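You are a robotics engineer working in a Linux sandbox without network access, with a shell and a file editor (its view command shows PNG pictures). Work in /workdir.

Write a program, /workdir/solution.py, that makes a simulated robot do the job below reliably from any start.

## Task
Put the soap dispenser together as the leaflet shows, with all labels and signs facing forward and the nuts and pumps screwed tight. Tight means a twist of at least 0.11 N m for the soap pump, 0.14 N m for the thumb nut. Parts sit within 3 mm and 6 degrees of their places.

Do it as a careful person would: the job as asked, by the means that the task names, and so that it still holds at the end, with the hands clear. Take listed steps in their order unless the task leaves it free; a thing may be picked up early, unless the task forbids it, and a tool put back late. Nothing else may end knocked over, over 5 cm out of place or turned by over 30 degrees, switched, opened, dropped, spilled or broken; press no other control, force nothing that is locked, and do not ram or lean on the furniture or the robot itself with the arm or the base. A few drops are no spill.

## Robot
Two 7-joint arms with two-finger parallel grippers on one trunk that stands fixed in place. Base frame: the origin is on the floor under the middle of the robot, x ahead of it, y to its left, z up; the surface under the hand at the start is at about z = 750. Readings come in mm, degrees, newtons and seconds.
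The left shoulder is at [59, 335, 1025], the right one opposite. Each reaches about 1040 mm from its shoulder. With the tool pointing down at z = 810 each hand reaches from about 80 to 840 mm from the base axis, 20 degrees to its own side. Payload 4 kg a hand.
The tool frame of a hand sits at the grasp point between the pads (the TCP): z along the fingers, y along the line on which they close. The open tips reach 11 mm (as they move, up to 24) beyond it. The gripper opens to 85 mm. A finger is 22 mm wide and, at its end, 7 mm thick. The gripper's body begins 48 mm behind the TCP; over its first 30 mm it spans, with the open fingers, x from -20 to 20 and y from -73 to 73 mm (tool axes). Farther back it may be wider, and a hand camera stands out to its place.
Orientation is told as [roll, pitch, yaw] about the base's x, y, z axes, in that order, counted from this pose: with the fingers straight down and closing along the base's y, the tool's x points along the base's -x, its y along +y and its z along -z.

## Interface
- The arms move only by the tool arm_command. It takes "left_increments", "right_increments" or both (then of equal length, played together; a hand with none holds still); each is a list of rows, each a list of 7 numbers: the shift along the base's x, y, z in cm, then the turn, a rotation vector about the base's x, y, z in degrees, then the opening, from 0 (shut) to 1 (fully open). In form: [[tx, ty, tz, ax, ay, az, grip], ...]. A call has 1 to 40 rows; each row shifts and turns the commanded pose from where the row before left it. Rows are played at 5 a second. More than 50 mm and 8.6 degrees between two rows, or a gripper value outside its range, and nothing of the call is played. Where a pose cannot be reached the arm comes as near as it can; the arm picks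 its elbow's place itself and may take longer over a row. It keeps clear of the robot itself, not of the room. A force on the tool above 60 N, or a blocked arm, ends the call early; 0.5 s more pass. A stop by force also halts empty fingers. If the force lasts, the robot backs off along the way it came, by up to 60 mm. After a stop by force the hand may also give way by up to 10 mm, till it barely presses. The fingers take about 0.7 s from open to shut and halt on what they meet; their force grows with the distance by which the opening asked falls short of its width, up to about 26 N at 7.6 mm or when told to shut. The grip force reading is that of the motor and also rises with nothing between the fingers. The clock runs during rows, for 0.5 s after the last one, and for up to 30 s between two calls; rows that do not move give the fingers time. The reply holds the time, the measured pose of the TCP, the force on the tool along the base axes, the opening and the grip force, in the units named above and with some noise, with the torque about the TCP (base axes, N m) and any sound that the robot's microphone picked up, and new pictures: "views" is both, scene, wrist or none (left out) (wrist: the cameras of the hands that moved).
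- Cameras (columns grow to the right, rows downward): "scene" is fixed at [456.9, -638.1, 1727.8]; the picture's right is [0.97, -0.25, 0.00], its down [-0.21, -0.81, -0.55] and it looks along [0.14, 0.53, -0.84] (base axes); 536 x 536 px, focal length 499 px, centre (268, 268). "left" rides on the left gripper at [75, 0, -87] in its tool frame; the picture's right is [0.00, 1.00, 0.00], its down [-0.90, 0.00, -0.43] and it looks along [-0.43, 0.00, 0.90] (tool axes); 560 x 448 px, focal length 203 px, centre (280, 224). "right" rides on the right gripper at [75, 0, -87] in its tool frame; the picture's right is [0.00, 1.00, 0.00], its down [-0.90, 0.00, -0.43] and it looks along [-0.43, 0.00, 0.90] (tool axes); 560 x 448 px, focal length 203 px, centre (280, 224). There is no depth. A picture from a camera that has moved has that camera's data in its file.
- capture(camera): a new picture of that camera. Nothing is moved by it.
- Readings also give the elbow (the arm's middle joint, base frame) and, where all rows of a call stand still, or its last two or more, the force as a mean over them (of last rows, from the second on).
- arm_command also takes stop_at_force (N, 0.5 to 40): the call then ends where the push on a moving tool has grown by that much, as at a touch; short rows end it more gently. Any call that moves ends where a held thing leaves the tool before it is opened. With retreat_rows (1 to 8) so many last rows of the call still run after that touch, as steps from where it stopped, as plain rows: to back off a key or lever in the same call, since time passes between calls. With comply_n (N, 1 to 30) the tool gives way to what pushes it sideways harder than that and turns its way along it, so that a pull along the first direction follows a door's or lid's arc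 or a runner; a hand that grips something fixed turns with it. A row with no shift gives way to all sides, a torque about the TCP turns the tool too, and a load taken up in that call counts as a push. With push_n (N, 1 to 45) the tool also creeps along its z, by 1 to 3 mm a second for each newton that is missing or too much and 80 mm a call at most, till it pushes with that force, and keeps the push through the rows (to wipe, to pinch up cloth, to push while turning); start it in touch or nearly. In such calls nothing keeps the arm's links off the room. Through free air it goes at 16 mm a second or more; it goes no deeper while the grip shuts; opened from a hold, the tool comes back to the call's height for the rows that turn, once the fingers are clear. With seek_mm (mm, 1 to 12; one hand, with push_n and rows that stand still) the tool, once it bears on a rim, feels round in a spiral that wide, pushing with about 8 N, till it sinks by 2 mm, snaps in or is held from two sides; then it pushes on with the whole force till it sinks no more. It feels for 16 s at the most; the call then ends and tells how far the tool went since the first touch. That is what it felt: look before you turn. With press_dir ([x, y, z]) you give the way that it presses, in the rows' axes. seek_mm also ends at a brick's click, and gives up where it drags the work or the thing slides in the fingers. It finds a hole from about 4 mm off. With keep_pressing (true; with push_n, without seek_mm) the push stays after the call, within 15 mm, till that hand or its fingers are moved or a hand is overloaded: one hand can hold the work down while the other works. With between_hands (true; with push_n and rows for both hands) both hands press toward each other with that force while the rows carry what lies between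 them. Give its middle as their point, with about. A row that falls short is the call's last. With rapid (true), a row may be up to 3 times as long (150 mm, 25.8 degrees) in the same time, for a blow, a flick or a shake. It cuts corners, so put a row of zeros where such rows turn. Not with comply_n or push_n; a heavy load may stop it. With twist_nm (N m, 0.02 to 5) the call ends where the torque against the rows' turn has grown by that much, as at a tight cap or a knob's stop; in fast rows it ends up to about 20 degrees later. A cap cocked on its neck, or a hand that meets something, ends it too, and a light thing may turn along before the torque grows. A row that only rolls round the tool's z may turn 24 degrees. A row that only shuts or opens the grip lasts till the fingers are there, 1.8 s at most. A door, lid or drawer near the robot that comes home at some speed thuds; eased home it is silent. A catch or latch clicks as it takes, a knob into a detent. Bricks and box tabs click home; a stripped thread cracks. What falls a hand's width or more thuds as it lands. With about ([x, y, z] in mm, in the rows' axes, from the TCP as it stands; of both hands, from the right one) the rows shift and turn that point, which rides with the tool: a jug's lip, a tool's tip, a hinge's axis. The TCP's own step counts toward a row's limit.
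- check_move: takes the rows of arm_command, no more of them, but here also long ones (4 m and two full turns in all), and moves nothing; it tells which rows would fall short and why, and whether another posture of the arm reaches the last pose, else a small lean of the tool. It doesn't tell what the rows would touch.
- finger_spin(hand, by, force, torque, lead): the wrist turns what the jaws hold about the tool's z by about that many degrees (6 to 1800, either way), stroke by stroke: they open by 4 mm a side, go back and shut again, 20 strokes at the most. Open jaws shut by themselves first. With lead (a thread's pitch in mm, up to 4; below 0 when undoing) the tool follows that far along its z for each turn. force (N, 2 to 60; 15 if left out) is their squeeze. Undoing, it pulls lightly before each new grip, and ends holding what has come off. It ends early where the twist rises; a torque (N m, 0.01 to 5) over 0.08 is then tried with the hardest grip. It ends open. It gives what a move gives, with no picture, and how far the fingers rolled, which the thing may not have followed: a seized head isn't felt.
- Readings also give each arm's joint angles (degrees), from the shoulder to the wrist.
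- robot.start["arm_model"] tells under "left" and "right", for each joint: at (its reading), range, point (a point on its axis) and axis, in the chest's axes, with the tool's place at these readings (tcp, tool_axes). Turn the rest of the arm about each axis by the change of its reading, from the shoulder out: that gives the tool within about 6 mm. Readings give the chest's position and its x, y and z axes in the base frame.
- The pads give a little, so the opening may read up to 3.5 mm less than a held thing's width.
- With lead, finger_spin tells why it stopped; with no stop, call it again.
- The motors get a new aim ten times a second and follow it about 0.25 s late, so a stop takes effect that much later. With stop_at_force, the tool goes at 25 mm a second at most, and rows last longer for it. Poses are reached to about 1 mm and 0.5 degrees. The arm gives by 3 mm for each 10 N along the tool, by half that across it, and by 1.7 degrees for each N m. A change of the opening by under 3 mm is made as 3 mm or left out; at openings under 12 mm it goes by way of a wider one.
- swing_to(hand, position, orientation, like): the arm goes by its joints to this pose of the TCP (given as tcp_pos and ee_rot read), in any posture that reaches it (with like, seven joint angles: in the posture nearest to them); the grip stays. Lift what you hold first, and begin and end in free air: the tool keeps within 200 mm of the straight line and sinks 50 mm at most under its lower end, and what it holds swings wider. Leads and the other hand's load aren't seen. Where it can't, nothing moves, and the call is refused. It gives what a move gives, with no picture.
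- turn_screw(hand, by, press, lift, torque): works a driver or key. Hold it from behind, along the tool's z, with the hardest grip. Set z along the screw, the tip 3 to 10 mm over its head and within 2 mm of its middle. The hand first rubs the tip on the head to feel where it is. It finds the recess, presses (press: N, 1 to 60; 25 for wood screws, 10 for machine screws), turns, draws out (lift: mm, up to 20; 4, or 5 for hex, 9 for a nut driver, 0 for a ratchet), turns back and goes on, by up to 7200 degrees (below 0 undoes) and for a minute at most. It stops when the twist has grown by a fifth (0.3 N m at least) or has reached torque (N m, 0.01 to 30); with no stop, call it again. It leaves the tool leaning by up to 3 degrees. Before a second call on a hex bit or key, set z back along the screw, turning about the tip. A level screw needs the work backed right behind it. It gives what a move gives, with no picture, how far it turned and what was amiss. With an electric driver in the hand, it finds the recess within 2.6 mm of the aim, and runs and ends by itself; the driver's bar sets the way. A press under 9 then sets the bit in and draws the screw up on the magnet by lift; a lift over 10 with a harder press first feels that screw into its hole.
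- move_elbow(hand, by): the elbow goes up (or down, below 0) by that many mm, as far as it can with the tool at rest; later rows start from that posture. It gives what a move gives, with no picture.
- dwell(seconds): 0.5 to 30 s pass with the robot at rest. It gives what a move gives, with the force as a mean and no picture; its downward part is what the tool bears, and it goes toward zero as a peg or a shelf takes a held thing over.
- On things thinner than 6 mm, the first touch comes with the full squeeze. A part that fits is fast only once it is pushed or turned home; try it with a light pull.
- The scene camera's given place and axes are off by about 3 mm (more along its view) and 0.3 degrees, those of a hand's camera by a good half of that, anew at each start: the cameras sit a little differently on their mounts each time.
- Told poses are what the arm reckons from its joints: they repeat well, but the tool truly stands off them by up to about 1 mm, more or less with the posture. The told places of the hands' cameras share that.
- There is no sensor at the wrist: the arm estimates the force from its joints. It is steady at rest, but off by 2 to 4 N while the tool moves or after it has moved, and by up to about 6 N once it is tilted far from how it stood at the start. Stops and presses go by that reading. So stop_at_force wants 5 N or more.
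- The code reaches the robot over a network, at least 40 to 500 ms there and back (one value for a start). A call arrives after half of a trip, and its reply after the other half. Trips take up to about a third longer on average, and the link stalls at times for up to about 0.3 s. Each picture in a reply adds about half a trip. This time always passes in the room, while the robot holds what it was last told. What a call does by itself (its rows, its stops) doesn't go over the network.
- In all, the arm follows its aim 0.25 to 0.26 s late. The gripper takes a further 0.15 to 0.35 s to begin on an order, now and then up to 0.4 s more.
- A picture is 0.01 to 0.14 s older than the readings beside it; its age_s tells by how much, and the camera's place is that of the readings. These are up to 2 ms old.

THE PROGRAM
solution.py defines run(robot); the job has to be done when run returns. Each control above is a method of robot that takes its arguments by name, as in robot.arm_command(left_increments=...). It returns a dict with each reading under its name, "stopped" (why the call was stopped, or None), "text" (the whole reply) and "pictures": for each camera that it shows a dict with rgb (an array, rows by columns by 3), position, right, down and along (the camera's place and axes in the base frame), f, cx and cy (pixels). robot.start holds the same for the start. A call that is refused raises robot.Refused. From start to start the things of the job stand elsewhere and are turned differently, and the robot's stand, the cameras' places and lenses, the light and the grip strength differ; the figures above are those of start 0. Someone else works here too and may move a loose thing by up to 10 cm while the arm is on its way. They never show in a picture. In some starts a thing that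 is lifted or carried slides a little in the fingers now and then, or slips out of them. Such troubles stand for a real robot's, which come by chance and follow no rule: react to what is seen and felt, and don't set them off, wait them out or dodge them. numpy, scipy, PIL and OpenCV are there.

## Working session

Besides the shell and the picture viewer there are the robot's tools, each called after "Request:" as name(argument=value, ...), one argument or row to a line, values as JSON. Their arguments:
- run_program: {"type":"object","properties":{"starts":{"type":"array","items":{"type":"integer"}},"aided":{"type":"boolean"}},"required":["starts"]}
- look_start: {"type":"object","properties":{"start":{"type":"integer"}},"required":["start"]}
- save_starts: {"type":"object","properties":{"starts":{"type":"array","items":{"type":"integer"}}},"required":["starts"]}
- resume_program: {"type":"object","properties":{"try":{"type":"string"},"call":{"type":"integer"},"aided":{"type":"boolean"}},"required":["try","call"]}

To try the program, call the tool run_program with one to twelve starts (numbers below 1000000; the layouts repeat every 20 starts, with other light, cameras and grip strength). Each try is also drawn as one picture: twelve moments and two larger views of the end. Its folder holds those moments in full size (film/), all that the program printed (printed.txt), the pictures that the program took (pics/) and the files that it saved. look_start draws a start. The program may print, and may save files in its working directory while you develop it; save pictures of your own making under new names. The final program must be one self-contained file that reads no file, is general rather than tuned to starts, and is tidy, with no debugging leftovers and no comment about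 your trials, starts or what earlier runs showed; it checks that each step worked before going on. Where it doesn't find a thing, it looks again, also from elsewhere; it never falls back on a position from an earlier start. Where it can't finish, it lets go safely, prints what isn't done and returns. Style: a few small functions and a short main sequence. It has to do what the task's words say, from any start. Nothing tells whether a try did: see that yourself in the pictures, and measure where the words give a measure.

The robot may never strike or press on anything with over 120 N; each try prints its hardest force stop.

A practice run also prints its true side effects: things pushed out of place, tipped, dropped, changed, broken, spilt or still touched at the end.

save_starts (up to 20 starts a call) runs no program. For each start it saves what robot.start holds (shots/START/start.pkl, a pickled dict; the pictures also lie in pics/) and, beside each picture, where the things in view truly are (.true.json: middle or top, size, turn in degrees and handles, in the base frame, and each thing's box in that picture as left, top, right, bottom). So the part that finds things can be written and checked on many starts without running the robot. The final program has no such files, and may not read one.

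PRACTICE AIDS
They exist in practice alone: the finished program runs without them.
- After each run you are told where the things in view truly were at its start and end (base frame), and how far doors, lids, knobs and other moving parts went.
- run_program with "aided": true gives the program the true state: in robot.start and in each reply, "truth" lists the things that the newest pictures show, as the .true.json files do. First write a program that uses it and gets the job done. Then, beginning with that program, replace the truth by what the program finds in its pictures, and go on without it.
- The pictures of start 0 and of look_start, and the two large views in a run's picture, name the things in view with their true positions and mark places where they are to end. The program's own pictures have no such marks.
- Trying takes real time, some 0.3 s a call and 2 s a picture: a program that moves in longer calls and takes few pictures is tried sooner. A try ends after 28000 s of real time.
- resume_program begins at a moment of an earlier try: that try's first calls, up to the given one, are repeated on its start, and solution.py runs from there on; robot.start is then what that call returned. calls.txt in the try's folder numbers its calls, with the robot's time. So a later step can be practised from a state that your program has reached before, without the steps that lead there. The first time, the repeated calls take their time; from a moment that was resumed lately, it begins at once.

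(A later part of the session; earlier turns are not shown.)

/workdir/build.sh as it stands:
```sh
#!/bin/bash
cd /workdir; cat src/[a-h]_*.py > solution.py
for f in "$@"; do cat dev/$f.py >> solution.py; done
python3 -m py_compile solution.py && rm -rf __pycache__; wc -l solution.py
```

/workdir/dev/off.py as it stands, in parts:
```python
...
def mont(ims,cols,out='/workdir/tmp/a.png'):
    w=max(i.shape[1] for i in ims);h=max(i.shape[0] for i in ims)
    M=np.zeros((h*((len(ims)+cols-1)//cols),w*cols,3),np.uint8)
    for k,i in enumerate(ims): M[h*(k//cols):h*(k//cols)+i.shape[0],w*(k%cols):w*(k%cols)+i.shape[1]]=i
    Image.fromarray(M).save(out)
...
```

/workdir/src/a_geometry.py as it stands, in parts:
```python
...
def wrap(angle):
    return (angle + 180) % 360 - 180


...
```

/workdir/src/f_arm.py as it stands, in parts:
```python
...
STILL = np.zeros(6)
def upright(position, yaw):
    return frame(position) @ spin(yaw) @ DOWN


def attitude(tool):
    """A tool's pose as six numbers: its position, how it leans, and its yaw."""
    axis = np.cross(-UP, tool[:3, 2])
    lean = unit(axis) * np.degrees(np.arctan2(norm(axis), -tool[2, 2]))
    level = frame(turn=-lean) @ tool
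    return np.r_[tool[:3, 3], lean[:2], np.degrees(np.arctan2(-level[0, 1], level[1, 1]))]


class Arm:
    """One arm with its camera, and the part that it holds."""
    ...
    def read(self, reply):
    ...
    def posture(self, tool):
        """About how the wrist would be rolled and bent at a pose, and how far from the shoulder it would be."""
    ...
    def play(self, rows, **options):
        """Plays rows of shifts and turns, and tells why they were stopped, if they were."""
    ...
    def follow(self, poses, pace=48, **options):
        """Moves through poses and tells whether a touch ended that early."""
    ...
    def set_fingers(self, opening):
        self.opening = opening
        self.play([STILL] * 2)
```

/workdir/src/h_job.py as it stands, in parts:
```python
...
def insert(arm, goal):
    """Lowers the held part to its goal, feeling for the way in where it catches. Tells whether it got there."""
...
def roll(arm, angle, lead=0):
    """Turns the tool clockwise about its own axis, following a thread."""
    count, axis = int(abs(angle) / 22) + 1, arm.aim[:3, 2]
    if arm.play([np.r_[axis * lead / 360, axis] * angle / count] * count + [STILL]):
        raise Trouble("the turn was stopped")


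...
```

```bash
cd /workdir && cat > dev/exp2.py <<'EOF'

def run(robot):
    np.set_printoptions(precision=2, suppress=True)
    arm = Arm(robot, "right"); arm.opening = 34
    xy = (412.9, -215.3)
    def yaw():
        arm.play([STILL], views="wrist")
        t = min((t for t in arm.reply["truth"] if "nut" in t["name"]), key=lambda t: norm(np.subtract(t["centre"][:2], xy)))
        return t["yaw"], t["centre"]
    def tq(n=4):
        out = []
        for _ in range(n):
            arm.play([STILL] * 3); out.append(arm.reply["right_ft_torque"][2])
        return np.array(out)
    def to(z, r=None):
        if r is not None: roll(arm, arm.posture(arm.tool)[0] - r)
        arm.follow([upright((*xy, z), attitude(arm.aim)[5])], 8)
    print("start", yaw()); to(904, 60); print("open", tq())
    arm.set_fingers(0); print("grip", arm.gap, tq(), arm.reply["right_grip_force"])
    roll(arm, -40); print("loosened", tq()); arm.set_fingers(34); print("open", tq(), yaw())
    arm.set_fingers(0); roll(arm, 20)
    for k in range(12):
        roll(arm, 3); print(" step", k, "%.1f" % attitude(arm.tool)[5], tq(2), yaw()[0])
    arm.set_fingers(34); print("open", tq(), yaw())
    for pace in (3, 8, 22):
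        to(904, 100); arm.set_fingers(0); a = tq(2)
        arm.play([np.r_[0, 0, 0, 0, 0, -pace]] * int(110 / pace)); b = arm.reply["right_ft_torque"][2]; c = tq()
        arm.set_fingers(34); print("slip pace", pace, a, b, c, "open", tq(), yaw())
    for grip in (34, 0):
        for limit in (0.1, 0.15, 0.2, 0.25, 0.3):
            res = []
            for k in range(3):
                to(904, 100 - 30 * k); arm.set_fingers(grip); y0 = attitude(arm.tool)[5]
                s = arm.play([np.r_[0, 0, 0, 0, 0, -4]] * 20, twist_nm=limit)
                res.append((bool(s), round(wrap(y0 - attitude(arm.tool)[5])))); arm.set_fingers(34)
            print("twist", grip, limit, res, yaw()[0])
    for torque in (0.14, 0.2, 0.4):
        to(904, 0)
        r = robot.finger_spin(hand="right", by=120, torque=torque, lead=1); arm.read(r); arm.aim = arm.tool
        print("spin", torque, [l for l in r["text"].split("\n") if l and not l.startswith(("left_", "right_", "chest"))], yaw())
    to(940)
EOF
./build.sh exp2
```

```text
1147 solution.py
```

Request:
resume_program(
  try="021_start9",
  call=318,
  aided=true,
)

```text
start 9: the program ran to its end; ended at 1260 s after 300 calls; force stops 0; side effects: none; picture: runs/022_start9/film.png
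truly, at the start (base frame, mm): dispenser stand middle [488.0, -113.0, 817.0], turned 61.0 degrees; shampoo refill middle [541.0, 178.0, 825.0], turned 117.0 degrees; shampoo sign middle [480.0, 170.0, 772.0], turned -90.0 degrees; conditioner refill middle [717.0, 132.0, 817.0], turned 87.0 degrees; conditioner sign middle [480.0, 98.0, 772.0], turned -90.0 degrees; body wash refill middle [615.0, 170.0, 825.0], turned -87.0 degrees; body wash sign middle [480.0, 242.0, 772.0], turned -90.0 degrees; lock plate middle [660.0, -141.0, 774.0], turned -90.0 degrees; soap pump middle [622.0, -355.0, 842.0], turned -95.0 degrees; soap pump middle [617.0, -425.0, 842.0], turned -95.0 degrees; soap pump middle [611.0, -495.0, 842.0], turned -95.0 degrees; thumb nut middle [447.0, -340.0, 757.0], turned 10.0 degrees; thumb nut middle [450.0, -414.0, 757.0], turned -53.0 degrees; refill board middle [555.0, 170.0, 758.0], turned -90.0 degrees; pump board middle [585.0, -423.0, 809.0], turned -95.0 degrees; plate rest middle [660.0, -141.0, 760.0], turned -90.0 degrees
truly, at the end (base frame, mm): dispenser stand middle [487.0, -113.0, 817.0], turned 61.0 degrees; shampoo refill middle [439.0, -167.0, 829.0], turned 60.0 degrees; shampoo sign middle [480.0, 170.0, 772.0], turned -90.0 degrees; conditioner refill middle [474.0, -106.0, 829.0], turned 60.0 degrees; conditioner sign middle [480.0, 98.0, 772.0], turned -90.0 degrees; body wash refill middle [507.0, -45.0, 829.0], turned 60.0 degrees; body wash sign middle [480.0, 242.0, 772.0], turned -90.0 degrees; lock plate middle [474.0, -106.0, 872.0], turned -119.0 degrees; soap pump middle [622.0, -355.0, 842.0], turned -95.0 degrees; soap pump middle [617.0, -425.0, 842.0], turned -95.0 degrees; soap pump middle [611.0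, -495.0, 842.0], turned -95.0 degrees; thumb nut middle [413.0, -215.0, 883.0], turned 9.0 degrees; thumb nut middle [450.0, -414.0, 757.0], turned -53.0 degrees; plate rest middle [660.0, -141.0, 760.0], turned -90.0 degrees; pump board middle [585.0, -423.0, 809.0], turned -95.0 degrees; dispenser leaflet middle [846.0, -217.0, 883.0], turned -87.0 degrees
start (12.0, [413.0, -215.0, 883.0])
open [-0.08 -0.08 -0.08 -0.08]
grip 21.4 [-0.21 -0.13 -0.19 -0.22] 22.0
loosened [-0.12 -0.1  -0.14 -0.09]
open [0.03 0.02 0.03 0.02] (13.0, [413.0, -215.0, 883.0])
 step 0 -74.7 [0. 0.] 12.0
 step 1 -77.8 [-0.06 -0.03] 12.0
 step 2 -80.6 [-0.09 -0.11] 12.0
 step 3 -84.0 [-0.34 -0.3 ] 12.0
 step 4 -86.7 [-0.03 -0.03] 12.0
 step 5 -89.9 [-0.29 -0.31] 12.0
 step 6 -92.8 [-0.18 -0.22] 12.0
 step 7 -95.8 [-0.1  -0.21] 12.0
 step 8 -98.8 [ 0.03 -0.07] 12.0
 step 9 -101.9 [-0.02 -0.08] 12.0
 step 10 -104.7 [0.15 0.13] 12.0
 step 11 -107.8 [0.07 0.05] 12.0
open [-0.01 -0.01  0.    0.  ] (12.0, [413.0, -215.0, 883.0])
slip pace 3 [-0.15 -0.19] 0.06 [ 0.01  0.07 -0.07  0.  ] open [-0.1  -0.11 -0.1  -0.1 ] (12.0, [413.0, -215.0, 883.0])
slip pace 8 [-0.07 -0.08] -0.15 [-0.21 -0.26 -0.24 -0.17] open [-0.2  -0.19 -0.2  -0.2 ] (12.0, [413.0, -215.0, 883.0])
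slip pace 22 [-0.13 -0.13] -0.09 [-0.08 -0.07 -0.04 -0.06] open [-0.03 -0.03 -0.04 -0.03] (11.0, [413.0, -215.0, 883.0])
twist 34 0.1 [(True, 9), (False, 80), (True, 2)] 11.0
twist 34 0.15 [(False, 80), (False, 80), (True, 14)] 11.0
twist 34 0.2 [(False, 80), (True, 31), (True, 28)] 11.0
twist 34 0.25 [(False, 80), (False, 80), (True, 40)] 11.0
twist 34 0.3 [(True, 13), (False, 80), (False, 80)] 11.0
twist 0 0.1 [(True, 2), (True, 6), (True, 1)] 11.0
twist 0 0.15 [(True, 4), (True, 37), (True, 3)] 11.0
twist 0 0.2 [(True, 2), (True, 20), (True, 2)] 11.0
twist 0 0.25 [(True, 12), (False, 80), (True, 39)] 11.0
twist 0 0.3 [(False, 80), (True, 79), (False, 80)] 10.0
spin 0.14 ['time: 1230.0', 'fingers rolled: 120.0', 'strokes: 3'] (10.0, [413.0, -215.0, 883.0])
spin 0.2 ['time: 1246.4', 'fingers rolled: 2.0', 'strokes: 2', 'stopped: the twist at the wrist rose to the torque asked for'] (10.0, [413.0, -215.0, 883.0])
spin 0.4 ['time: 1257.8', 'fingers rolled: 120.0', 'strokes: 2'] (9.0, [413.0, -215.0, 883.0])
```

```bash
cd /workdir && cat > dev/exp2.py <<'EOF'

def run(robot):
    np.set_printoptions(precision=2, suppress=True)
    arm = Arm(robot, "right"); arm.opening = 34
    xy = (412.9, -215.3)
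    def to(z, r=None):
        if r is not None: roll(arm, arm.posture(arm.tool)[0] - r)
        arm.follow([upright((*xy, z), attitude(arm.aim)[5])], 8)
    def cmd(rows, grip):
        r = robot.arm_command(right_increments=[[*row, grip] for row in rows]); return r
    for r0 in (30, -40):
        to(909, r0); arm.set_fingers(0); arm.play([STILL] * 3); print("grip", arm.gap, arm.reply["right_ft_force"], arm.reply["right_grip_force"])
        for k in range(12):
            r = cmd([[0, 0, -0.13, 0, 0, 0]] + [[0] * 6] * 3, 0)
            print(k, r["right_tcp_pos"][2], r["right_ft_force"], r.get("stopped"))
            if r["right_tcp_pos"][2] < 902: break
        r = cmd([[0, 0, 0.13 * (k + 1), 0, 0, 0]] + [[0] * 6] * 3, 0); print("back", r["right_tcp_pos"][2], r["right_ft_force"])
        arm.read(r); arm.aim = upright((*xy, 909), attitude(arm.tool)[5]); arm.set_fingers(34)
    to(940)
EOF
./build.sh exp2
```

```text
1125 solution.py
```

Request:
resume_program(
  try="021_start9",
  call=318,
)

```text
start 9: the program crashed; ended at 856 s after 36 calls; force stops 0; side effects: none; picture: runs/023_start9/film.png
truly, at the start (base frame, mm): dispenser stand middle [488.0, -113.0, 817.0], turned 61.0 degrees; shampoo refill middle [541.0, 178.0, 825.0], turned 117.0 degrees; shampoo sign middle [480.0, 170.0, 772.0], turned -90.0 degrees; conditioner refill middle [717.0, 132.0, 817.0], turned 87.0 degrees; conditioner sign middle [480.0, 98.0, 772.0], turned -90.0 degrees; body wash refill middle [615.0, 170.0, 825.0], turned -87.0 degrees; body wash sign middle [480.0, 242.0, 772.0], turned -90.0 degrees; lock plate middle [660.0, -141.0, 774.0], turned -90.0 degrees; soap pump middle [622.0, -355.0, 842.0], turned -95.0 degrees; soap pump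 middle [617.0, -425.0, 842.0], turned -95.0 degrees; soap pump middle [611.0, -495.0, 842.0], turned -95.0 degrees; thumb nut middle [447.0, -340.0, 757.0], turned 10.0 degrees; thumb nut middle [450.0, -414.0, 757.0], turned -53.0 degrees; refill board middle [555.0, 170.0, 758.0], turned -90.0 degrees; pump board middle [585.0, -423.0, 809.0], turned -95.0 degrees; plate rest middle [660.0, -141.0, 760.0], turned -90.0 degrees
truly, at the end (base frame, mm): dispenser stand middle [486.0, -113.0, 817.0], turned 60.0 degrees; shampoo refill middle [438.0, -166.0, 829.0], turned 60.0 degrees; shampoo sign middle [480.0, 170.0, 772.0], turned -90.0 degrees; conditioner refill middle [473.0, -105.0, 829.0], turned 59.0 degrees; conditioner sign middle [480.0, 98.0, 772.0], turned -90.0 degrees; body wash refill middle [507.0, -44.0, 829.0], turned 60.0 degrees; body wash sign middle [480.0, 242.0, 772.0], turned -90.0 degrees; lock plate middle [473.0, -105.0, 872.0], turned -119.0 degrees; soap pump middle [622.0, -355.0, 842.0], turned -95.0 degrees; soap pump middle [617.0, -425.0, 842.0], turned -95.0 degrees; soap pump middle [611.0, -495.0, 842.0], turned -95.0 degrees; thumb nut middle [411.0, -214.0, 883.0], turned 11.0 degrees; thumb nut middle [450.0, -414.0, 757.0], turned -53.0 degrees; plate rest middle [660.0, -141.0, 760.0], turned -90.0 degrees; pump board middle [585.0, -423.0, 809.0], turned -95.0 degrees; dispenser leaflet middle [846.0, -217.0, 883.0], turned -87.0 degrees
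grip 22.1 [-1.9, 1.4, 1.4] 21.9
0 909.0 [-1.1, 0.6, 3.4] None
1 908.9 [-2.5, 0.2, 8.5] None
2 908.9 [-2.7, 0.0, 9.9] None
3 908.9 [-3.2, -0.2, 12.3] None
4 908.7 [-4.2, -0.5, 16.3] None
5 908.7 [-4.9, -0.8, 19.0] None
6 908.6 [-5.3, -1.0, 20.9] None
7 908.5 [-5.8, -1.2, 23.0] None
8 908.4 [-6.2, -1.5, 25.3] None
9 908.2 [-6.9, -1.6, 27.8] None
10 907.8 [-7.5, -1.6, 30.3] None
11 907.5 [-7.6, -2.1, 31.9] None
back 907.7 [0.0, 1.2, 0.4]
grip 22.1 [-1.5, -2.5, 0.4] 21.5
0 909.4 [-3.4, -3.2, 5.7] None
1 909.4 [-3.7, -3.4, 7.4] None
2 909.4 [-3.9, -3.4, 9.0] None
3 909.4 [-4.8, -3.7, 11.9] None
4 908.2 [-6.0, -4.2, 14.6] None
5 907.2 [-5.7, -4.3, 14.3] None
6 906.1 [-4.6, -5.1, 14.1] None
7 905.0 [-2.2, -3.4, 13.7] None
8 903.6 [-1.9, -3.3, 12.7] None
9 902.9 [-2.1, -3.3, 12.7] None
10 901.6 [-2.1, -2.7, 12.6] None
back 904.7 [2.5, 2.1, -5.2]
Traceback (most recent call last):
  File "solution.py", line 1125, in run
    to(940)
    ~~^^^^^
  File "solution.py", line 1114, in to
    arm.follow([upright((*xy, z), attitude(arm.aim)[5])], 8)
    ~~~~~~~~~~^^^^^^^^^^^^^^^^^^^^^^^^^^^^^^^^^^^^^^^^^^^^^^
  File "solution.py", line 707, in follow
    raise Trouble("the arm fell short")
<run_path>.Trouble: the arm fell short
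```

```bash
cd /workdir && cat > dev/exp2.py <<'EOF'

def run(robot):
    np.set_printoptions(precision=1, suppress=True)
    arm = Arm(robot, "right"); arm.opening = 34
    xy = np.array((412.9, -215.3))
    def cmd(rows, grip, **k): return robot.arm_command(right_increments=[[*row, grip] for row in rows], **k)
    def to(z, r=None):
        if r is not None: roll(arm, arm.posture(arm.tool)[0] - r)
        arm.follow([upright((*xy, z), attitude(arm.aim)[5])], 8)
    for r0, turn in [(r, 0) for r in (30, 30, 22, 15, 8, 0, -8, -15, -40, -40)] + [(30, -6), (-40, -6), (80, -6), (0, -6), (60, -3), (-60, -3)]:
        to(909, r0); arm.set_fingers(0); arm.play([STILL] * 3); f0 = np.array(arm.reply["right_ft_force"]); out = []
        for k in range(6):
            r = cmd([[0, 0, -0.13, 0, 0, turn]] * 2 + [[0] * 6] * 3, 0)
            out.append("%.1f:%.0f" % (r["right_tcp_pos"][2], r["right_ft_force"][2] - f0[2]))
            if r["right_tcp_pos"][2] < 903.5: break
        print(r0, turn, "gap", arm.gap, f0, *out)
        r = cmd([[0, 0, 0.26 * (k + 1), 0, 0, 0]] + [[0] * 6] * 3, 0)
        r = cmd([[0] * 6] * 3, 0.4, views="wrist"); arm.read(r); arm.aim = arm.tool; arm.opening = 34
        t = min((t for t in r["truth"] if "nut" in t["name"]), key=lambda t: norm(t["centre"][:2] - xy))
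        if norm(t["centre"][:2] - xy) > 1.2: xy = np.array(t["centre"][:2]); print("moved", xy, t["yaw"])
    to(940)
EOF
./build.sh exp2
```

```text
1127 solution.py
```

Request:
resume_program(
  try="021_start9",
  call=318,
  aided=true,
)

```text
start 9: the program crashed; ended at 1073 s after 182 calls; force stops 0; side effects: none; picture: runs/024_start9/film.png
truly, at the start (base frame, mm): dispenser stand middle [488.0, -113.0, 817.0], turned 61.0 degrees; shampoo refill middle [541.0, 178.0, 825.0], turned 117.0 degrees; shampoo sign middle [480.0, 170.0, 772.0], turned -90.0 degrees; conditioner refill middle [717.0, 132.0, 817.0], turned 87.0 degrees; conditioner sign middle [480.0, 98.0, 772.0], turned -90.0 degrees; body wash refill middle [615.0, 170.0, 825.0], turned -87.0 degrees; body wash sign middle [480.0, 242.0, 772.0], turned -90.0 degrees; lock plate middle [660.0, -141.0, 774.0], turned -90.0 degrees; soap pump middle [622.0, -355.0, 842.0], turned -95.0 degrees; soap pump middle [617.0, -425.0, 842.0], turned -95.0 degrees; soap pump middle [611.0, -495.0, 842.0], turned -95.0 degrees; thumb nut middle [447.0, -340.0, 757.0], turned 10.0 degrees; thumb nut middle [450.0, -414.0, 757.0], turned -53.0 degrees; refill board middle [555.0, 170.0, 758.0], turned -90.0 degrees; pump board middle [585.0, -423.0, 809.0], turned -95.0 degrees; plate rest middle [660.0, -141.0, 760.0], turned -90.0 degrees
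truly, at the end (base frame, mm): dispenser stand middle [477.0, -117.0, 817.0], turned 58.0 degrees; shampoo refill middle [426.0, -169.0, 829.0], turned 58.0 degrees; shampoo sign middle [480.0, 170.0, 772.0], turned -90.0 degrees; conditioner refill middle [464.0, -109.0, 829.0], turned 57.0 degrees; conditioner sign middle [480.0, 98.0, 772.0], turned -90.0 degrees; body wash refill middle [500.0, -50.0, 829.0], turned 58.0 degrees; body wash sign middle [480.0, 242.0, 772.0], turned -90.0 degrees; lock plate middle [464.0, -109.0, 872.0], turned -121.0 degrees; soap pump middle [622.0, -355.0, 842.0], turned -95.0 degrees; soap pump middle [617.0, -425.0, 842.0], turned -95.0 degrees; soap pump middle [611.0, -495.0, 842.0], turned -95.0 degrees; thumb nut middle [398.0, -216.0, 883.0], turned 3.0 degrees; thumb nut middle [450.0, -414.0, 757.0], turned -53.0 degrees; plate rest middle [660.0, -141.0, 760.0], turned -90.0 degrees; pump board middle [585.0, -423.0, 809.0], turned -95.0 degrees
30 0 gap 22.1 [-1.9  1.4  1.4] 909.0:6 908.9:10 908.7:16 908.5:21 908.5:27 907.4:31
30 0 gap 22.1 [-2.1  2.6  1.4] 909.0:4 909.0:11 909.0:15 908.9:22 908.8:27 907.7:31
22 0 gap 21.4 [-0.6  1.5  1. ] 909.7:6 909.7:11 909.7:17 909.6:23 909.5:28 909.4:34
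15 0 gap 21.4 [-2.   1.6 -0.3] 908.5:4 908.5:10 908.4:15 908.3:22 907.6:25 907.4:30
8 0 gap 22.1 [1.3 0.2 0.3] 909.1:6 909.0:11 906.9:12 903.9:11 901.8:11
moved [ 411. -216.] 11.0
0 0 gap 22.1 [ 0.   1.8 -0.3] 909.0:6 908.9:10 908.1:16 908.1:20 901.6:12
moved [ 408. -217.] 11.0
-8 0 gap 21.4 [ 0.4 -0.8 -0.7] 908.9:6 908.9:10 908.7:17 908.4:21 908.3:26 907.6:32
-15 0 gap 0.0 [-1.3 -3.1 10.1] 913.5:6 913.5:10 913.4:17 913.4:22 913.4:28 913.3:35
-40 0 gap 22.1 [-1.6 -1.4 -0.3] 908.7:7 908.7:11 906.6:14 904.6:14 902.3:14
moved [ 407. -216.] 11.0
-40 0 gap 22.1 [-0.5 -2.  -1.2] 908.9:4 908.8:11 907.1:14 905.4:15 902.5:15
30 -6 gap 0.0 [-4.6  2.6 10.1] 914.0:-10 913.8:-3 913.8:4 913.5:9 913.7:14 913.7:19
-40 -6 gap 22.1 [ 0.  -3.3 -0.2] 908.7:5 908.5:12 908.7:16 903.2:11
moved [ 405. -216.] 6.0
80 -6 gap 21.4 [ 0.7  0.8 -0.5] 908.9:9 908.7:11 905.7:12 902.3:10
0 -6 gap 22.1 [ 0.7 -1.8 -0.1] 908.7:3 908.8:10 908.9:15 904.1:12 900.1:9
moved [ 402. -215.] 5.0
60 -3 gap 22.1 [ 1.5 -0.3  0. ] 909.3:3 908.7:8 906.6:12 903.7:11 901.0:9
moved [ 399. -216.] 4.0
-60 -3 gap 21.4 [-2.  -2.5  0.7] 908.9:5 909.0:10 908.9:17 908.0:21 900.8:10
Traceback (most recent call last):
  File "solution.py", line 1127, in run
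    to(940)
    ~~^^^^^
  File "solution.py", line 1115, in to
    arm.follow([upright((*xy, z), attitude(arm.aim)[5])], 8)
    ~~~~~~~~~~^^^^^^^^^^^^^^^^^^^^^^^^^^^^^^^^^^^^^^^^^^^^^^
  File "solution.py", line 707, in follow
    raise Trouble("the arm fell short")
<run_path>.Trouble: the arm fell short
```

```bash
cd /workdir && cat > dev/exp2.py <<'EOF'

def run(robot):
    np.set_printoptions(precision=2, suppress=True)
    arm = Arm(robot, "right"); arm.opening = 34
    xy = np.array((412.9, -215.3))
    def to(z, r=None):
        if r is not None: roll(arm, arm.posture(arm.tool)[0] - r)
        arm.follow([upright((*xy, z), attitude(arm.aim)[5])], 8)
    def look():
        arm.play([STILL], views="wrist"); T = arm.reply["truth"]
        t = min((t for t in T if "nut" in t["name"]), key=lambda t: norm(t["centre"][:2] - xy)); s = [t for t in T if "stand" in t["name"]][0]
        if norm(t["centre"][:2] - xy) > 1.2: xy[:] = t["centre"][:2]
        return "%d/%d at %d,%d" % (t["yaw"], s["yaw"], *t["centre"][:2])
    print(look())
    for z in (902, 905, 908):
        to(z, 100)
        for k in range(8):
            to(z); arm.set_fingers(0); gap = arm.gap
            arm.play([np.r_[0, 0, 0, 0, 0, -4]] * 5 + [STILL] * 3); a = arm.reply["right_ft_torque"][2]
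            arm.set_fingers(34); arm.play([STILL] * 3); print(z, k, gap, "d %.2f" % (a - arm.reply["right_ft_torque"][2]), look())
EOF
./build.sh exp2
```

```text
1126 solution.py
```

Request:
resume_program(
  try="021_start9",
  call=318,
  aided=true,
)

```text
start 9: the program ran to its end; ended at 1005 s after 151 calls; force stops 0; side effects: none; picture: runs/025_start9/film.png
truly, at the start (base frame, mm): dispenser stand middle [488.0, -113.0, 817.0], turned 61.0 degrees; shampoo refill middle [541.0, 178.0, 825.0], turned 117.0 degrees; shampoo sign middle [480.0, 170.0, 772.0], turned -90.0 degrees; conditioner refill middle [717.0, 132.0, 817.0], turned 87.0 degrees; conditioner sign middle [480.0, 98.0, 772.0], turned -90.0 degrees; body wash refill middle [615.0, 170.0, 825.0], turned -87.0 degrees; body wash sign middle [480.0, 242.0, 772.0], turned -90.0 degrees; lock plate middle [660.0, -141.0, 774.0], turned -90.0 degrees; soap pump middle [622.0, -355.0, 842.0], turned -95.0 degrees; soap pump middle [617.0, -425.0, 842.0], turned -95.0 degrees; soap pump middle [611.0, -495.0, 842.0], turned -95.0 degrees; thumb nut middle [447.0, -340.0, 757.0], turned 10.0 degrees; thumb nut middle [450.0, -414.0, 757.0], turned -53.0 degrees; refill board middle [555.0, 170.0, 758.0], turned -90.0 degrees; pump board middle [585.0, -423.0, 809.0], turned -95.0 degrees; plate rest middle [660.0, -141.0, 760.0], turned -90.0 degrees
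truly, at the end (base frame, mm): dispenser stand middle [487.0, -113.0, 817.0], turned 61.0 degrees; shampoo refill middle [439.0, -167.0, 829.0], turned 60.0 degrees; shampoo sign middle [480.0, 170.0, 772.0], turned -90.0 degrees; conditioner refill middle [474.0, -106.0, 829.0], turned 60.0 degrees; conditioner sign middle [480.0, 98.0, 772.0], turned -90.0 degrees; body wash refill middle [507.0, -45.0, 829.0], turned 60.0 degrees; body wash sign middle [480.0, 242.0, 772.0], turned -90.0 degrees; lock plate middle [474.0, -106.0, 872.0], turned -119.0 degrees; soap pump middle [622.0, -355.0, 842.0], turned -95.0 degrees; soap pump middle [617.0, -425.0, 842.0], turned -95.0 degrees; soap pump middle [611.0, -495.0, 842.0], turned -95.0 degrees; thumb nut middle [413.0, -215.0, 883.0], turned 10.0 degrees; thumb nut middle [450.0, -414.0, 757.0], turned -53.0 degrees; plate rest middle [660.0, -141.0, 760.0], turned -90.0 degrees; pump board middle [585.0, -423.0, 809.0], turned -95.0 degrees; dispenser leaflet middle [846.0, -217.0, 883.0], turned -87.0 degrees
12/61 at 413,-215
902 0 21.4 d 0.10 12/61 at 413,-215
902 1 22.1 d -0.03 12/61 at 413,-215
902 2 21.4 d 0.19 11/61 at 413,-215
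902 3 21.4 d 0.08 11/61 at 413,-215
902 4 21.4 d 0.07 11/61 at 413,-215
902 5 21.4 d 0.02 11/61 at 413,-215
902 6 22.1 d 0.10 11/61 at 413,-215
902 7 21.4 d 0.04 11/61 at 413,-215
905 0 21.4 d 0.04 11/61 at 413,-215
905 1 21.4 d -0.10 11/61 at 413,-215
905 2 21.4 d 0.11 11/61 at 413,-215
905 3 21.4 d -0.05 11/61 at 413,-215
905 4 21.4 d 0.07 11/61 at 413,-215
905 5 21.4 d -0.06 11/61 at 413,-215
905 6 22.1 d 0.05 11/61 at 413,-215
905 7 22.1 d 0.07 11/61 at 413,-215
908 0 22.1 d 0.07 11/61 at 413,-215
908 1 21.4 d 0.10 10/61 at 413,-215
908 2 21.4 d 0.16 10/61 at 413,-215
908 3 21.4 d 0.13 10/61 at 413,-215
908 4 21.4 d 0.10 10/61 at 413,-215
908 5 22.1 d 0.01 10/61 at 413,-215
908 6 22.1 d 0.14 10/61 at 413,-215
908 7 22.1 d 0.15 10/61 at 413,-215
```

```bash
cd /workdir && python3 - <<'EOF'
s=open('dev/exp2.py').read()
i=s.index("    for z in (902")
s=s[:i]+'''    for gap, push in ((14, 20), (14, 30), (14, 45), (6, 45), (14, 45)):
        arm.set_fingers(34); to(920, 100); arm.set_fingers(gap); to(915.5)
        for k in range(2):
            arm.play([STILL] * 6, push_n=push); f = arm.reply["right_ft_force"]
            arm.play([np.r_[0, 0, 0, 0, 0, -5]] * 8 + [STILL] * 2, push_n=push)
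            print(gap, push, arm.gap, f, arm.reply["right_ft_force"], arm.reply["right_tcp_pos"], arm.reply.get("stopped"), look())
        arm.play([np.r_[0, 0, 8, 0, 0, 0]] * 4); arm.aim = arm.tool
'''
open('dev/exp2.py','w').write(s)
EOF
./build.sh exp2
```

```text
1127 solution.py
```

Request:
resume_program(
  try="021_start9",
  call=318,
  aided=true,
)

```text
start 9: the program ran to its end; ended at 896 s after 61 calls; force stops 0; side effects: soap nut0 is still touched; picture: runs/026_start9/film.png
truly, at the start (base frame, mm): dispenser stand middle [488.0, -113.0, 817.0], turned 61.0 degrees; shampoo refill middle [541.0, 178.0, 825.0], turned 117.0 degrees; shampoo sign middle [480.0, 170.0, 772.0], turned -90.0 degrees; conditioner refill middle [717.0, 132.0, 817.0], turned 87.0 degrees; conditioner sign middle [480.0, 98.0, 772.0], turned -90.0 degrees; body wash refill middle [615.0, 170.0, 825.0], turned -87.0 degrees; body wash sign middle [480.0, 242.0, 772.0], turned -90.0 degrees; lock plate middle [660.0, -141.0, 774.0], turned -90.0 degrees; soap pump middle [622.0, -355.0, 842.0], turned -95.0 degrees; soap pump middle [617.0, -425.0, 842.0], turned -95.0 degrees; soap pump middle [611.0, -495.0, 842.0], turned -95.0 degrees; thumb nut middle [447.0, -340.0, 757.0], turned 10.0 degrees; thumb nut middle [450.0, -414.0, 757.0], turned -53.0 degrees; refill board middle [555.0, 170.0, 758.0], turned -90.0 degrees; pump board middle [585.0, -423.0, 809.0], turned -95.0 degrees; plate rest middle [660.0, -141.0, 760.0], turned -90.0 degrees
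truly, at the end (base frame, mm): dispenser stand middle [487.0, -113.0, 817.0], turned 61.0 degrees; shampoo refill middle [440.0, -167.0, 829.0], turned 60.0 degrees; shampoo sign middle [480.0, 170.0, 772.0], turned -90.0 degrees; conditioner refill middle [474.0, -106.0, 829.0], turned 60.0 degrees; conditioner sign middle [480.0, 98.0, 772.0], turned -90.0 degrees; body wash refill middle [507.0, -44.0, 829.0], turned 60.0 degrees; body wash sign middle [480.0, 242.0, 772.0], turned -90.0 degrees; lock plate middle [474.0, -105.0, 872.0], turned -119.0 degrees; soap pump middle [622.0, -355.0, 842.0], turned -95.0 degrees; soap pump middle [617.0, -425.0, 842.0], turned -95.0 degrees; soap pump middle [611.0, -495.0, 842.0], turned -95.0 degrees; thumb nut middle [413.0, -215.0, 883.0], turned -6.0 degrees; thumb nut middle [450.0, -414.0, 757.0], turned -53.0 degrees; plate rest middle [660.0, -141.0, 760.0], turned -90.0 degrees; pump board middle [585.0, -423.0, 809.0], turned -95.0 degrees; dispenser leaflet middle [846.0, -217.0, 883.0], turned -87.0 degrees
12/61 at 413,-215
14 20 15.5 [-3.8, -2.0, 19.1] [-2.9, -6.7, 20.1] [412.8, -218.4, 913.1] None 12/61 at 413,-215
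14 20 15.8 [-3.0, -6.7, 20.1] [-6.9, -5.3, 20.5] [411.6, -217.0, 912.9] None -2/61 at 413,-215
14 30 16.5 [-2.5, -2.9, 31.4] [1.3, -0.2, 7.6] [413.1, -216.1, 913.4] stopped in row 10 (right hand): the held thing left the tool; the commanded pose is now the measured one -2/61 at 413,-215
14 30 14.5 [-3.3, -4.7, 30.4] [0.1, 0.8, 1.8] [413.1, -217.4, 914.0] stopped in row 7 (right hand): the held thing left the tool; the commanded pose is now the measured one -4/61 at 413,-215
14 45 18.5 [-3.9, -6.0, 44.3] [-4.6, -8.9, 43.0] [412.9, -215.7, 911.2] None -4/61 at 413,-215
14 45 15.5 [-5.4, -9.2, 46.1] [-5.2, -3.4, 46.1] [414.3, -212.8, 912.6] None -5/61 at 413,-215
6 45 5.6 [-4.4, -6.8, 44.7] [-3.7, -10.0, 45.2] [413.5, -216.7, 914.1] None -5/61 at 413,-215
6 45 4.3 [-3.5, -9.9, 43.6] [-9.1, -8.4, 44.0] [411.6, -215.7, 913.6] None -5/61 at 413,-215
14 45 18.2 [-3.9, -3.4, 45.7] [-4.8, -6.0, 45.6] [413.0, -215.1, 911.5] None -5/61 at 413,-215
14 45 15.5 [-4.2, -4.3, 46.2] [-3.9, -3.4, 45.0] [414.8, -212.6, 912.4] None -6/61 at 413,-215
```

```bash
cd /workdir && python3 - <<'EOF'
s=open('dev/exp2.py').read()
i=s.index("    for gap, push in")
s=s[:i]+'''    def trial(limit, grip, z, press=0):
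        to(z); arm.set_fingers(grip)
        if press: arm.play([np.r_[0, 0, -press / 4, 0, 0, 0]] * 4 + [STILL] * 2)
        s = arm.play([np.r_[0, 0, 0, 0, 0, -2]] * 4, twist_nm=limit); f = arm.reply["right_ft_force"][2]
        if press: arm.play([np.r_[0, 0, 4, 0, 0, 0]] * 2); arm.aim = arm.tool
        elif grip == 0: arm.set_fingers(34)
        if arm.posture(arm.tool)[0] < -90: to(z, 100)
        return "X" if s and "torque" in s else "?" if s else "."
    to(903, 100)
    for name, grip, z, limits in (("free", 34, 903, (0.06, 0.1, 0.14, 0.18)), ("deep", 0, 903, (0.1, 0.14, 0.18, 0.22, 0.26, 0.3)), ("shallow", 0, 908, (0.14, 0.18, 0.22, 0.26, 0.3))):
        res = {l: "" for l in limits}
        for k in range(8):
            for l in limits: res[l] += trial(l, grip, z)
        print(name, res, look())
    to(915); limits = (0.14, 0.2, 0.26, 0.32, 0.4); res = {l: "" for l in limits}
    for k in range(6):
        for l in limits: res[l] += trial(l, 14, 915, 9)
        print(look())
    print("press", res)
    to(930)
'''
open('dev/exp2.py','w').write(s)
EOF
./build.sh exp2
```

```text
1140 solution.py
```

Request:
resume_program(
  try="021_start9",
  call=318,
  aided=true,
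)

```text
start 9: the program ran to its end; ended at 1579 s after 620 calls; force stops 0; side effects: none; picture: runs/027_start9/film.png
truly, at the start (base frame, mm): dispenser stand middle [488.0, -113.0, 817.0], turned 61.0 degrees; shampoo refill middle [541.0, 178.0, 825.0], turned 117.0 degrees; shampoo sign middle [480.0, 170.0, 772.0], turned -90.0 degrees; conditioner refill middle [717.0, 132.0, 817.0], turned 87.0 degrees; conditioner sign middle [480.0, 98.0, 772.0], turned -90.0 degrees; body wash refill middle [615.0, 170.0, 825.0], turned -87.0 degrees; body wash sign middle [480.0, 242.0, 772.0], turned -90.0 degrees; lock plate middle [660.0, -141.0, 774.0], turned -90.0 degrees; soap pump middle [622.0, -355.0, 842.0], turned -95.0 degrees; soap pump middle [617.0, -425.0, 842.0], turned -95.0 degrees; soap pump middle [611.0, -495.0, 842.0], turned -95.0 degrees; thumb nut middle [447.0, -340.0, 757.0], turned 10.0 degrees; thumb nut middle [450.0, -414.0, 757.0], turned -53.0 degrees; refill board middle [555.0, 170.0, 758.0], turned -90.0 degrees; pump board middle [585.0, -423.0, 809.0], turned -95.0 degrees; plate rest middle [660.0, -141.0, 760.0], turned -90.0 degrees
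truly, at the end (base frame, mm): dispenser stand middle [487.0, -113.0, 817.0], turned 61.0 degrees; shampoo refill middle [439.0, -167.0, 829.0], turned 60.0 degrees; shampoo sign middle [480.0, 170.0, 772.0], turned -90.0 degrees; conditioner refill middle [474.0, -106.0, 829.0], turned 60.0 degrees; conditioner sign middle [480.0, 98.0, 772.0], turned -90.0 degrees; body wash refill middle [507.0, -44.0, 829.0], turned 60.0 degrees; body wash sign middle [480.0, 242.0, 772.0], turned -90.0 degrees; lock plate middle [474.0, -106.0, 872.0], turned -119.0 degrees; soap pump middle [622.0, -355.0, 842.0], turned -95.0 degrees; soap pump middle [617.0, -425.0, 842.0], turned -95.0 degrees; soap pump middle [611.0, -495.0, 842.0], turned -95.0 degrees; thumb nut middle [413.0, -215.0, 883.0], turned 9.0 degrees; thumb nut middle [450.0, -414.0, 757.0], turned -53.0 degrees; plate rest middle [660.0, -141.0, 760.0], turned -90.0 degrees; pump board middle [585.0, -423.0, 809.0], turned -95.0 degrees; dispenser leaflet middle [846.0, -217.0, 883.0], turned -87.0 degrees
12/61 at 413,-215
free {0.06: '.XXX.X.X', 0.1: '.X..X...', 0.14: '.....XXX', 0.18: '.....X..'} 12/61 at 413,-215
deep {0.1: 'XXXXXX.X', 0.14: 'XX....XX', 0.18: 'X.XX.XXX', 0.22: 'X.X..X..', 0.26: 'X.XX..X.', 0.3: '.X...X..'} 10/61 at 413,-215
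shallow {0.14: 'XX.XXXXX', 0.18: 'XXXXX..X', 0.22: 'XXXX....', 0.26: 'XX..XXXX', 0.3: '.....X..'} 9/61 at 413,-215
9/61 at 413,-215
9/61 at 413,-215
9/61 at 413,-215
9/61 at 413,-215
9/61 at 413,-215
9/61 at 413,-215
press {0.14: '.XX.XX', 0.2: 'X.....', 0.26: 'X.....', 0.32: '......', 0.4: '......'}
```

```bash
cd /workdir && python3 - <<'EOF'
s=open('dev/exp2.py').read()
i=s.index("    def trial(limit")
s=s[:i]+'''    for z, press, pace in ((909.5, 0, 10), (911, 0, 10), (912, 0, 10), (911, 5, 10), (909.5, 7, 10), (911, 10, 10)):
        to(z, 100); out = []
        for k in range(4):
            to(z); arm.set_fingers(0); gap = arm.gap; at = arm.tool[2, 3]
            if press: arm.play([np.r_[0, 0, -press / 4, 0, 0, 0]] * 4)
            s = arm.play([np.r_[0, 0, 0, 0, 0, -pace]] * int(50 / pace) + [STILL]); r = arm.reply
            if press: arm.play([np.r_[0, 0, press / 2, 0, 0, 0]] * 2); arm.aim = arm.tool
            arm.set_fingers(34)
            print(z, press, "at %.1f" % at, gap, r["right_finger_gap"], r["right_tcp_pos"][2], r["right_ft_force"], s, look())
    to(930)
'''
open('dev/exp2.py','w').write(s)
EOF
./build.sh exp2
```

```text
1130 solution.py
```

Request:
resume_program(
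  try="021_start9",
  call=318,
  aided=true,
)

```text
start 9: the program ran to its end; ended at 1019 s after 158 calls; force stops 0; side effects: none; picture: runs/028_start9/film.png
truly, at the start (base frame, mm): dispenser stand middle [488.0, -113.0, 817.0], turned 61.0 degrees; shampoo refill middle [541.0, 178.0, 825.0], turned 117.0 degrees; shampoo sign middle [480.0, 170.0, 772.0], turned -90.0 degrees; conditioner refill middle [717.0, 132.0, 817.0], turned 87.0 degrees; conditioner sign middle [480.0, 98.0, 772.0], turned -90.0 degrees; body wash refill middle [615.0, 170.0, 825.0], turned -87.0 degrees; body wash sign middle [480.0, 242.0, 772.0], turned -90.0 degrees; lock plate middle [660.0, -141.0, 774.0], turned -90.0 degrees; soap pump middle [622.0, -355.0, 842.0], turned -95.0 degrees; soap pump middle [617.0, -425.0, 842.0], turned -95.0 degrees; soap pump middle [611.0, -495.0, 842.0], turned -95.0 degrees; thumb nut middle [447.0, -340.0, 757.0], turned 10.0 degrees; thumb nut middle [450.0, -414.0, 757.0], turned -53.0 degrees; refill board middle [555.0, 170.0, 758.0], turned -90.0 degrees; pump board middle [585.0, -423.0, 809.0], turned -95.0 degrees; plate rest middle [660.0, -141.0, 760.0], turned -90.0 degrees
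truly, at the end (base frame, mm): dispenser stand middle [487.0, -113.0, 817.0], turned 61.0 degrees; shampoo refill middle [439.0, -167.0, 829.0], turned 60.0 degrees; shampoo sign middle [480.0, 170.0, 772.0], turned -90.0 degrees; conditioner refill middle [474.0, -106.0, 829.0], turned 60.0 degrees; conditioner sign middle [480.0, 98.0, 772.0], turned -90.0 degrees; body wash refill middle [507.0, -45.0, 829.0], turned 60.0 degrees; body wash sign middle [480.0, 242.0, 772.0], turned -90.0 degrees; lock plate middle [474.0, -106.0, 872.0], turned -119.0 degrees; soap pump middle [622.0, -355.0, 842.0], turned -95.0 degrees; soap pump middle [617.0, -425.0, 842.0], turned -95.0 degrees; soap pump middle [611.0, -495.0, 842.0], turned -95.0 degrees; thumb nut middle [413.0, -215.0, 883.0], turned -1.0 degrees; thumb nut middle [450.0, -414.0, 757.0], turned -53.0 degrees; plate rest middle [660.0, -141.0, 760.0], turned -90.0 degrees; pump board middle [585.0, -423.0, 809.0], turned -95.0 degrees; dispenser leaflet middle [846.0, -217.0, 883.0], turned -87.0 degrees
2 0 at 913.9 0.0 0.0 913.9 [0.4, 1.0, 0.2] stopped in row 3 (right hand): the held thing left the tool; the commanded pose is now the measured one 7/61 at 413,-215
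912 0 at 913.8 0.0 0.0 913.8 [-0.2, -0.5, 0.1] stopped in row 2 (right hand): the held thing left the tool; the commanded pose is now the measured one 7/61 at 413,-215
912 0 at 913.9 0.0 0.0 913.7 [-0.1, -0.4, -0.4] stopped in row 2 (right hand): the held thing left the tool; the commanded pose is now the measured one 7/61 at 413,-215
912 0 at 913.8 0.0 0.0 913.9 [-0.1, 0.3, 0.5] stopped in row 2 (right hand): the held thing left the tool; the commanded pose is now the measured one 7/61 at 413,-215
911 5 at 913.7 0.0 0.0 913.8 [0.5, -0.5, 0.5] stopped in row 4 (right hand): the held thing left the tool; the commanded pose is now the measured one 5/61 at 413,-215
911 5 at 913.8 0.0 0.0 913.8 [0.0, -0.4, -0.1] stopped in row 2 (right hand): the held thing left the tool; the commanded pose is now the measured one 4/61 at 413,-215
911 5 at 913.8 0.0 0.0 914.0 [1.1, -1.0, 1.6] stopped in row 3 (right hand): the held thing left the tool; the commanded pose is now the measured one 3/61 at 413,-215
911 5 at 913.7 0.0 0.0 913.7 [-0.4, -0.1, 0.0] stopped in row 3 (right hand): the held thing left the tool; the commanded pose is now the measured one 3/61 at 413,-215
909.5 7 at 909.2 21.4 21.4 903.2 [-0.8, 0.9, 2.3] None 3/61 at 413,-215
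909.5 7 at 914.2 0.0 0.0 913.9 [0.1, -3.1, 14.4] None 2/61 at 413,-215
909.5 7 at 913.7 0.0 0.0 913.7 [2.6, -0.6, -1.0] stopped in row 5 (right hand): the held thing left the tool; the commanded pose is now the measured one 2/61 at 413,-215
909.5 7 at 909.7 21.4 0.0 913.9 [-0.5, -0.2, 0.6] stopped in row 6 (right hand): the held thing left the tool; the commanded pose is now the measured one 1/61 at 413,-215
911 10 at 913.8 0.0 0.0 913.8 [0.4, 0.4, 1.3] stopped in row 3 (right hand): the held thing left the tool; the commanded pose is now the measured one 1/61 at 413,-215
911 10 at 913.8 0.0 0.0 913.7 [-1.0, -0.5, 0.7] stopped in row 4 (right hand): the held thing left the tool; the commanded pose is now the measured one 0/61 at 413,-215
911 10 at 910.7 20.8 0.0 913.8 [-0.6, -0.2, 1.7] stopped in row 5 (right hand): the held thing left the tool; the commanded pose is now the measured one 0/61 at 413,-215
911 10 at 910.6 20.8 0.0 913.8 [-0.6, -0.3, -0.8] stopped in row 5 (right hand): the held thing left the tool; the commanded pose is now the measured one -1/61 at 413,-215
```

```bash
cd /workdir && head -12 runs/028_start9/printed.txt | cut -c1-200; cat > tmp/q.py <<'EOF'
import sys; sys.path.insert(0,'/workdir/dev')
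from rp import *
F=sorted(glob.glob('runs/028_start9/pics/*.png')); print(len(F),F[:2],F[-1])
G=sorted(glob.glob('runs/027_start9/pics/*.png'))
ims=[]
for f in (F[-24],F[-16],G[-10]):
    im=np.array(Image.open(f).convert('RGB'))[150:330,190:370]; ims.append(cv2.resize(im,(460,460),interpolation=cv2.INTER_CUBIC))
mont(ims,3)
EOF
python3 tmp/q.py
```

```text
12/61 at 413,-215
909.5 0 at 913.7 0.0 0.0 913.7 [0.8, 0.5, -1.0] stopped in row 3 (right hand): the held thing left the tool; the commanded pose is now the measured one 9/61 at 413,-215
909.5 0 at 909.6 21.4 22.1 909.2 [0.1, 1.1, -0.4] None 9/61 at 413,-215
909.5 0 at 909.3 22.1 22.1 909.1 [-0.1, 1.0, -0.9] None 9/61 at 413,-215
909.5 0 at 909.1 22.1 22.1 909.2 [-0.6, -0.9, 0.1] None 9/61 at 413,-215
911 0 at 913.7 0.0 0.0 913.7 [0.0, 0.3, 0.0] stopped in row 2 (right hand): the held thing left the tool; the commanded pose is now the measured one 8/61 at 413,-215
911 0 at 913.7 0.0 0.0 913.7 [0.6, 0.4, -0.2] stopped in row 2 (right hand): the held thing left the tool; the commanded pose is now the measured one 8/61 at 413,-215
911 0 at 913.7 0.0 0.0 913.5 [0.3, 0.8, -1.2] stopped in row 3 (right hand): the held thing left the tool; the commanded pose is now the measured one 8/61 at 413,-215
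911 0 at 913.9 0.0 0.0 913.7 [0.6, 0.6, 0.7] stopped in row 2 (right hand): the held thing left the tool; the commanded pose is now the measured one 7/61 at 413,-215
912 0 at 913.9 0.0 0.0 913.9 [0.4, 1.0, 0.2] stopped in row 3 (right hand): the held thing left the tool; the commanded pose is now the measured one 7/61 at 413,-215
912 0 at 913.8 0.0 0.0 913.8 [-0.2, -0.5, 0.1] stopped in row 2 (right hand): the held thing left the tool; the commanded pose is now the measured one 7/61 at 413,-215
912 0 at 913.9 0.0 0.0 913.7 [-0.1, -0.4, -0.4] stopped in row 2 (right hand): the held thing left the tool; the commanded pose is now the measured one 7/61 at 413,-215
25 ['runs/028_start9/pics/365_right.png', 'runs/028_start9/pics/372_right.png'] runs/028_start9/pics/525_right.png
```

View /workdir/tmp/a.png

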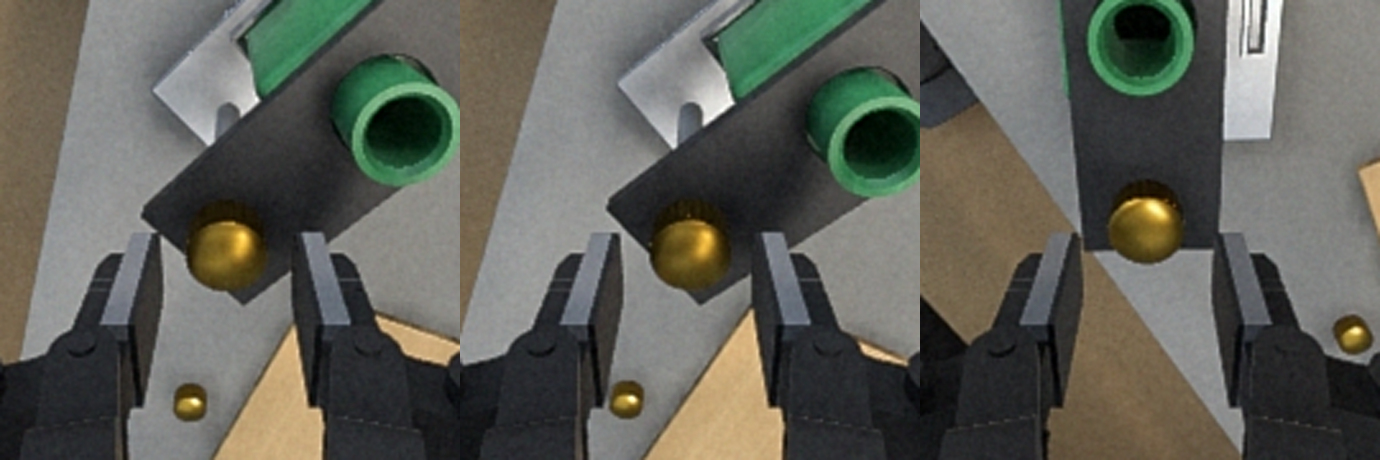

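```bash
cd /workdir && python3 - <<'EOF'
s=open('dev/exp2.py').read()
i=s.index("    for z, press, pace")
s=s[:i]+'''    to(920, 100); arm.set_fingers(GAP)
    for k in range(5):
        to(916); aim = arm.aim
        arm.play([np.r_[0, 0, -DEPTH / 8, 0, 0, 0]] * 8 + [STILL]); a = arm.reply
        s = arm.play([np.r_[0, 0, 0, 0, 0, -8]] * 5 + [STILL]); r = arm.reply
        arm.play([np.r_[0, 0, 4, 0, 0, 0]] * 5); arm.aim = arm.tool
        print(a["right_finger_gap"], a["right_ft_force"], a["right_tcp_pos"], "->", r["right_finger_gap"], r["right_tcp_pos"], r["right_ft_force"], s and s[30:60], look())
    to(930)
'''
open('dev/exp2.py','w').write(s)
EOF
./build.sh exp2; echo "GAP, DEPTH = 16, 22" >> solution.py
```

```text
1128 solution.py
```

Request:
resume_program(
  try="021_start9",
  call=318,
  aided=true,
)

```text
start 9: the program crashed; ended at 819 s after 10 calls; force stops 0; side effects: none; picture: runs/029_start9/film.png
truly, at the start (base frame, mm): dispenser stand middle [488.0, -113.0, 817.0], turned 61.0 degrees; shampoo refill middle [541.0, 178.0, 825.0], turned 117.0 degrees; shampoo sign middle [480.0, 170.0, 772.0], turned -90.0 degrees; conditioner refill middle [717.0, 132.0, 817.0], turned 87.0 degrees; conditioner sign middle [480.0, 98.0, 772.0], turned -90.0 degrees; body wash refill middle [615.0, 170.0, 825.0], turned -87.0 degrees; body wash sign middle [480.0, 242.0, 772.0], turned -90.0 degrees; lock plate middle [660.0, -141.0, 774.0], turned -90.0 degrees; soap pump middle [622.0, -355.0, 842.0], turned -95.0 degrees; soap pump middle [617.0, -425.0, 842.0], turned -95.0 degrees; soap pump middle [611.0, -495.0, 842.0], turned -95.0 degrees; thumb nut middle [447.0, -340.0, 757.0], turned 10.0 degrees; thumb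 nut middle [450.0, -414.0, 757.0], turned -53.0 degrees; refill board middle [555.0, 170.0, 758.0], turned -90.0 degrees; pump board middle [585.0, -423.0, 809.0], turned -95.0 degrees; plate rest middle [660.0, -141.0, 760.0], turned -90.0 degrees
truly, at the end (base frame, mm): dispenser stand middle [485.0, -117.0, 817.0], turned 61.0 degrees; shampoo refill middle [438.0, -171.0, 829.0], turned 61.0 degrees; shampoo sign middle [480.0, 170.0, 772.0], turned -90.0 degrees; conditioner refill middle [472.0, -110.0, 829.0], turned 62.0 degrees; conditioner sign middle [480.0, 98.0, 772.0], turned -90.0 degrees; body wash refill middle [505.0, -49.0, 829.0], turned 61.0 degrees; body wash sign middle [480.0, 242.0, 772.0], turned -90.0 degrees; lock plate middle [472.0, -110.0, 872.0], turned -118.0 degrees; soap pump middle [622.0, -355.0, 842.0], turned -95.0 degrees; soap pump middle [617.0, -425.0, 842.0], turned -95.0 degrees; soap pump middle [611.0, -495.0, 842.0], turned -95.0 degrees; thumb nut middle [411.0, -220.0, 883.0], turned 11.0 degrees; thumb nut middle [450.0, -414.0, 757.0], turned -53.0 degrees; plate rest middle [660.0, -141.0, 760.0], turned -90.0 degrees; pump board middle [585.0, -423.0, 809.0], turned -95.0 degrees; dispenser leaflet middle [846.0, -217.0, 883.0], turned -87.0 degrees
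12/61 at 413,-215
19.1 [-6.8, -5.1, 44.4] [413.5, -214.8, 911.4] -> 21.4 [412.6, -216.9, 907.7] [-6.3, -5.5, 34.3] None 11/61 at 414,-213
Traceback (most recent call last):
  File "solution.py", line 1123, in run
    to(916); aim = arm.aim
    ~~^^^^^
  File "solution.py", line 1114, in to
    arm.follow([upright((*xy, z), attitude(arm.aim)[5])], 8)
    ~~~~~~~~~~^^^^^^^^^^^^^^^^^^^^^^^^^^^^^^^^^^^^^^^^^^^^^^
  File "solution.py", line 707, in follow
    raise Trouble("the arm fell short")
<run_path>.Trouble: the arm fell short
```

```bash
cd /workdir && python3 - <<'EOF'
s=open('dev/exp2.py').read()
i=s.index("    to(920, 100); arm.set_fingers(GAP)")
s=s[:i]+'''    to(903, 0)
    for k in range(2):
        r = robot.finger_spin(hand="right", by=200, force=60, torque=1, lead=1); arm.read(r); arm.aim = arm.tool
        print("spin", [l for l in r["text"].split("\\n") if l and not l.startswith(("left_", "right_", "chest"))], look()); to(903)
    for opening, pace in ((34, 22), (50, 22), (50, 8)):
        out = []
        for k in range(6):
            arm.set_fingers(opening); to(903, 70); arm.opening = 0
            s = arm.play([np.r_[0, 0, 0, 0, 0, -pace]] * 6 + [STILL]); arm.set_fingers(opening); out.append(look())
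        print(opening, pace, out)
    to(930)
'''
open('dev/exp2.py','w').write(s)
EOF
./build.sh exp2
```

```text
1131 solution.py
```

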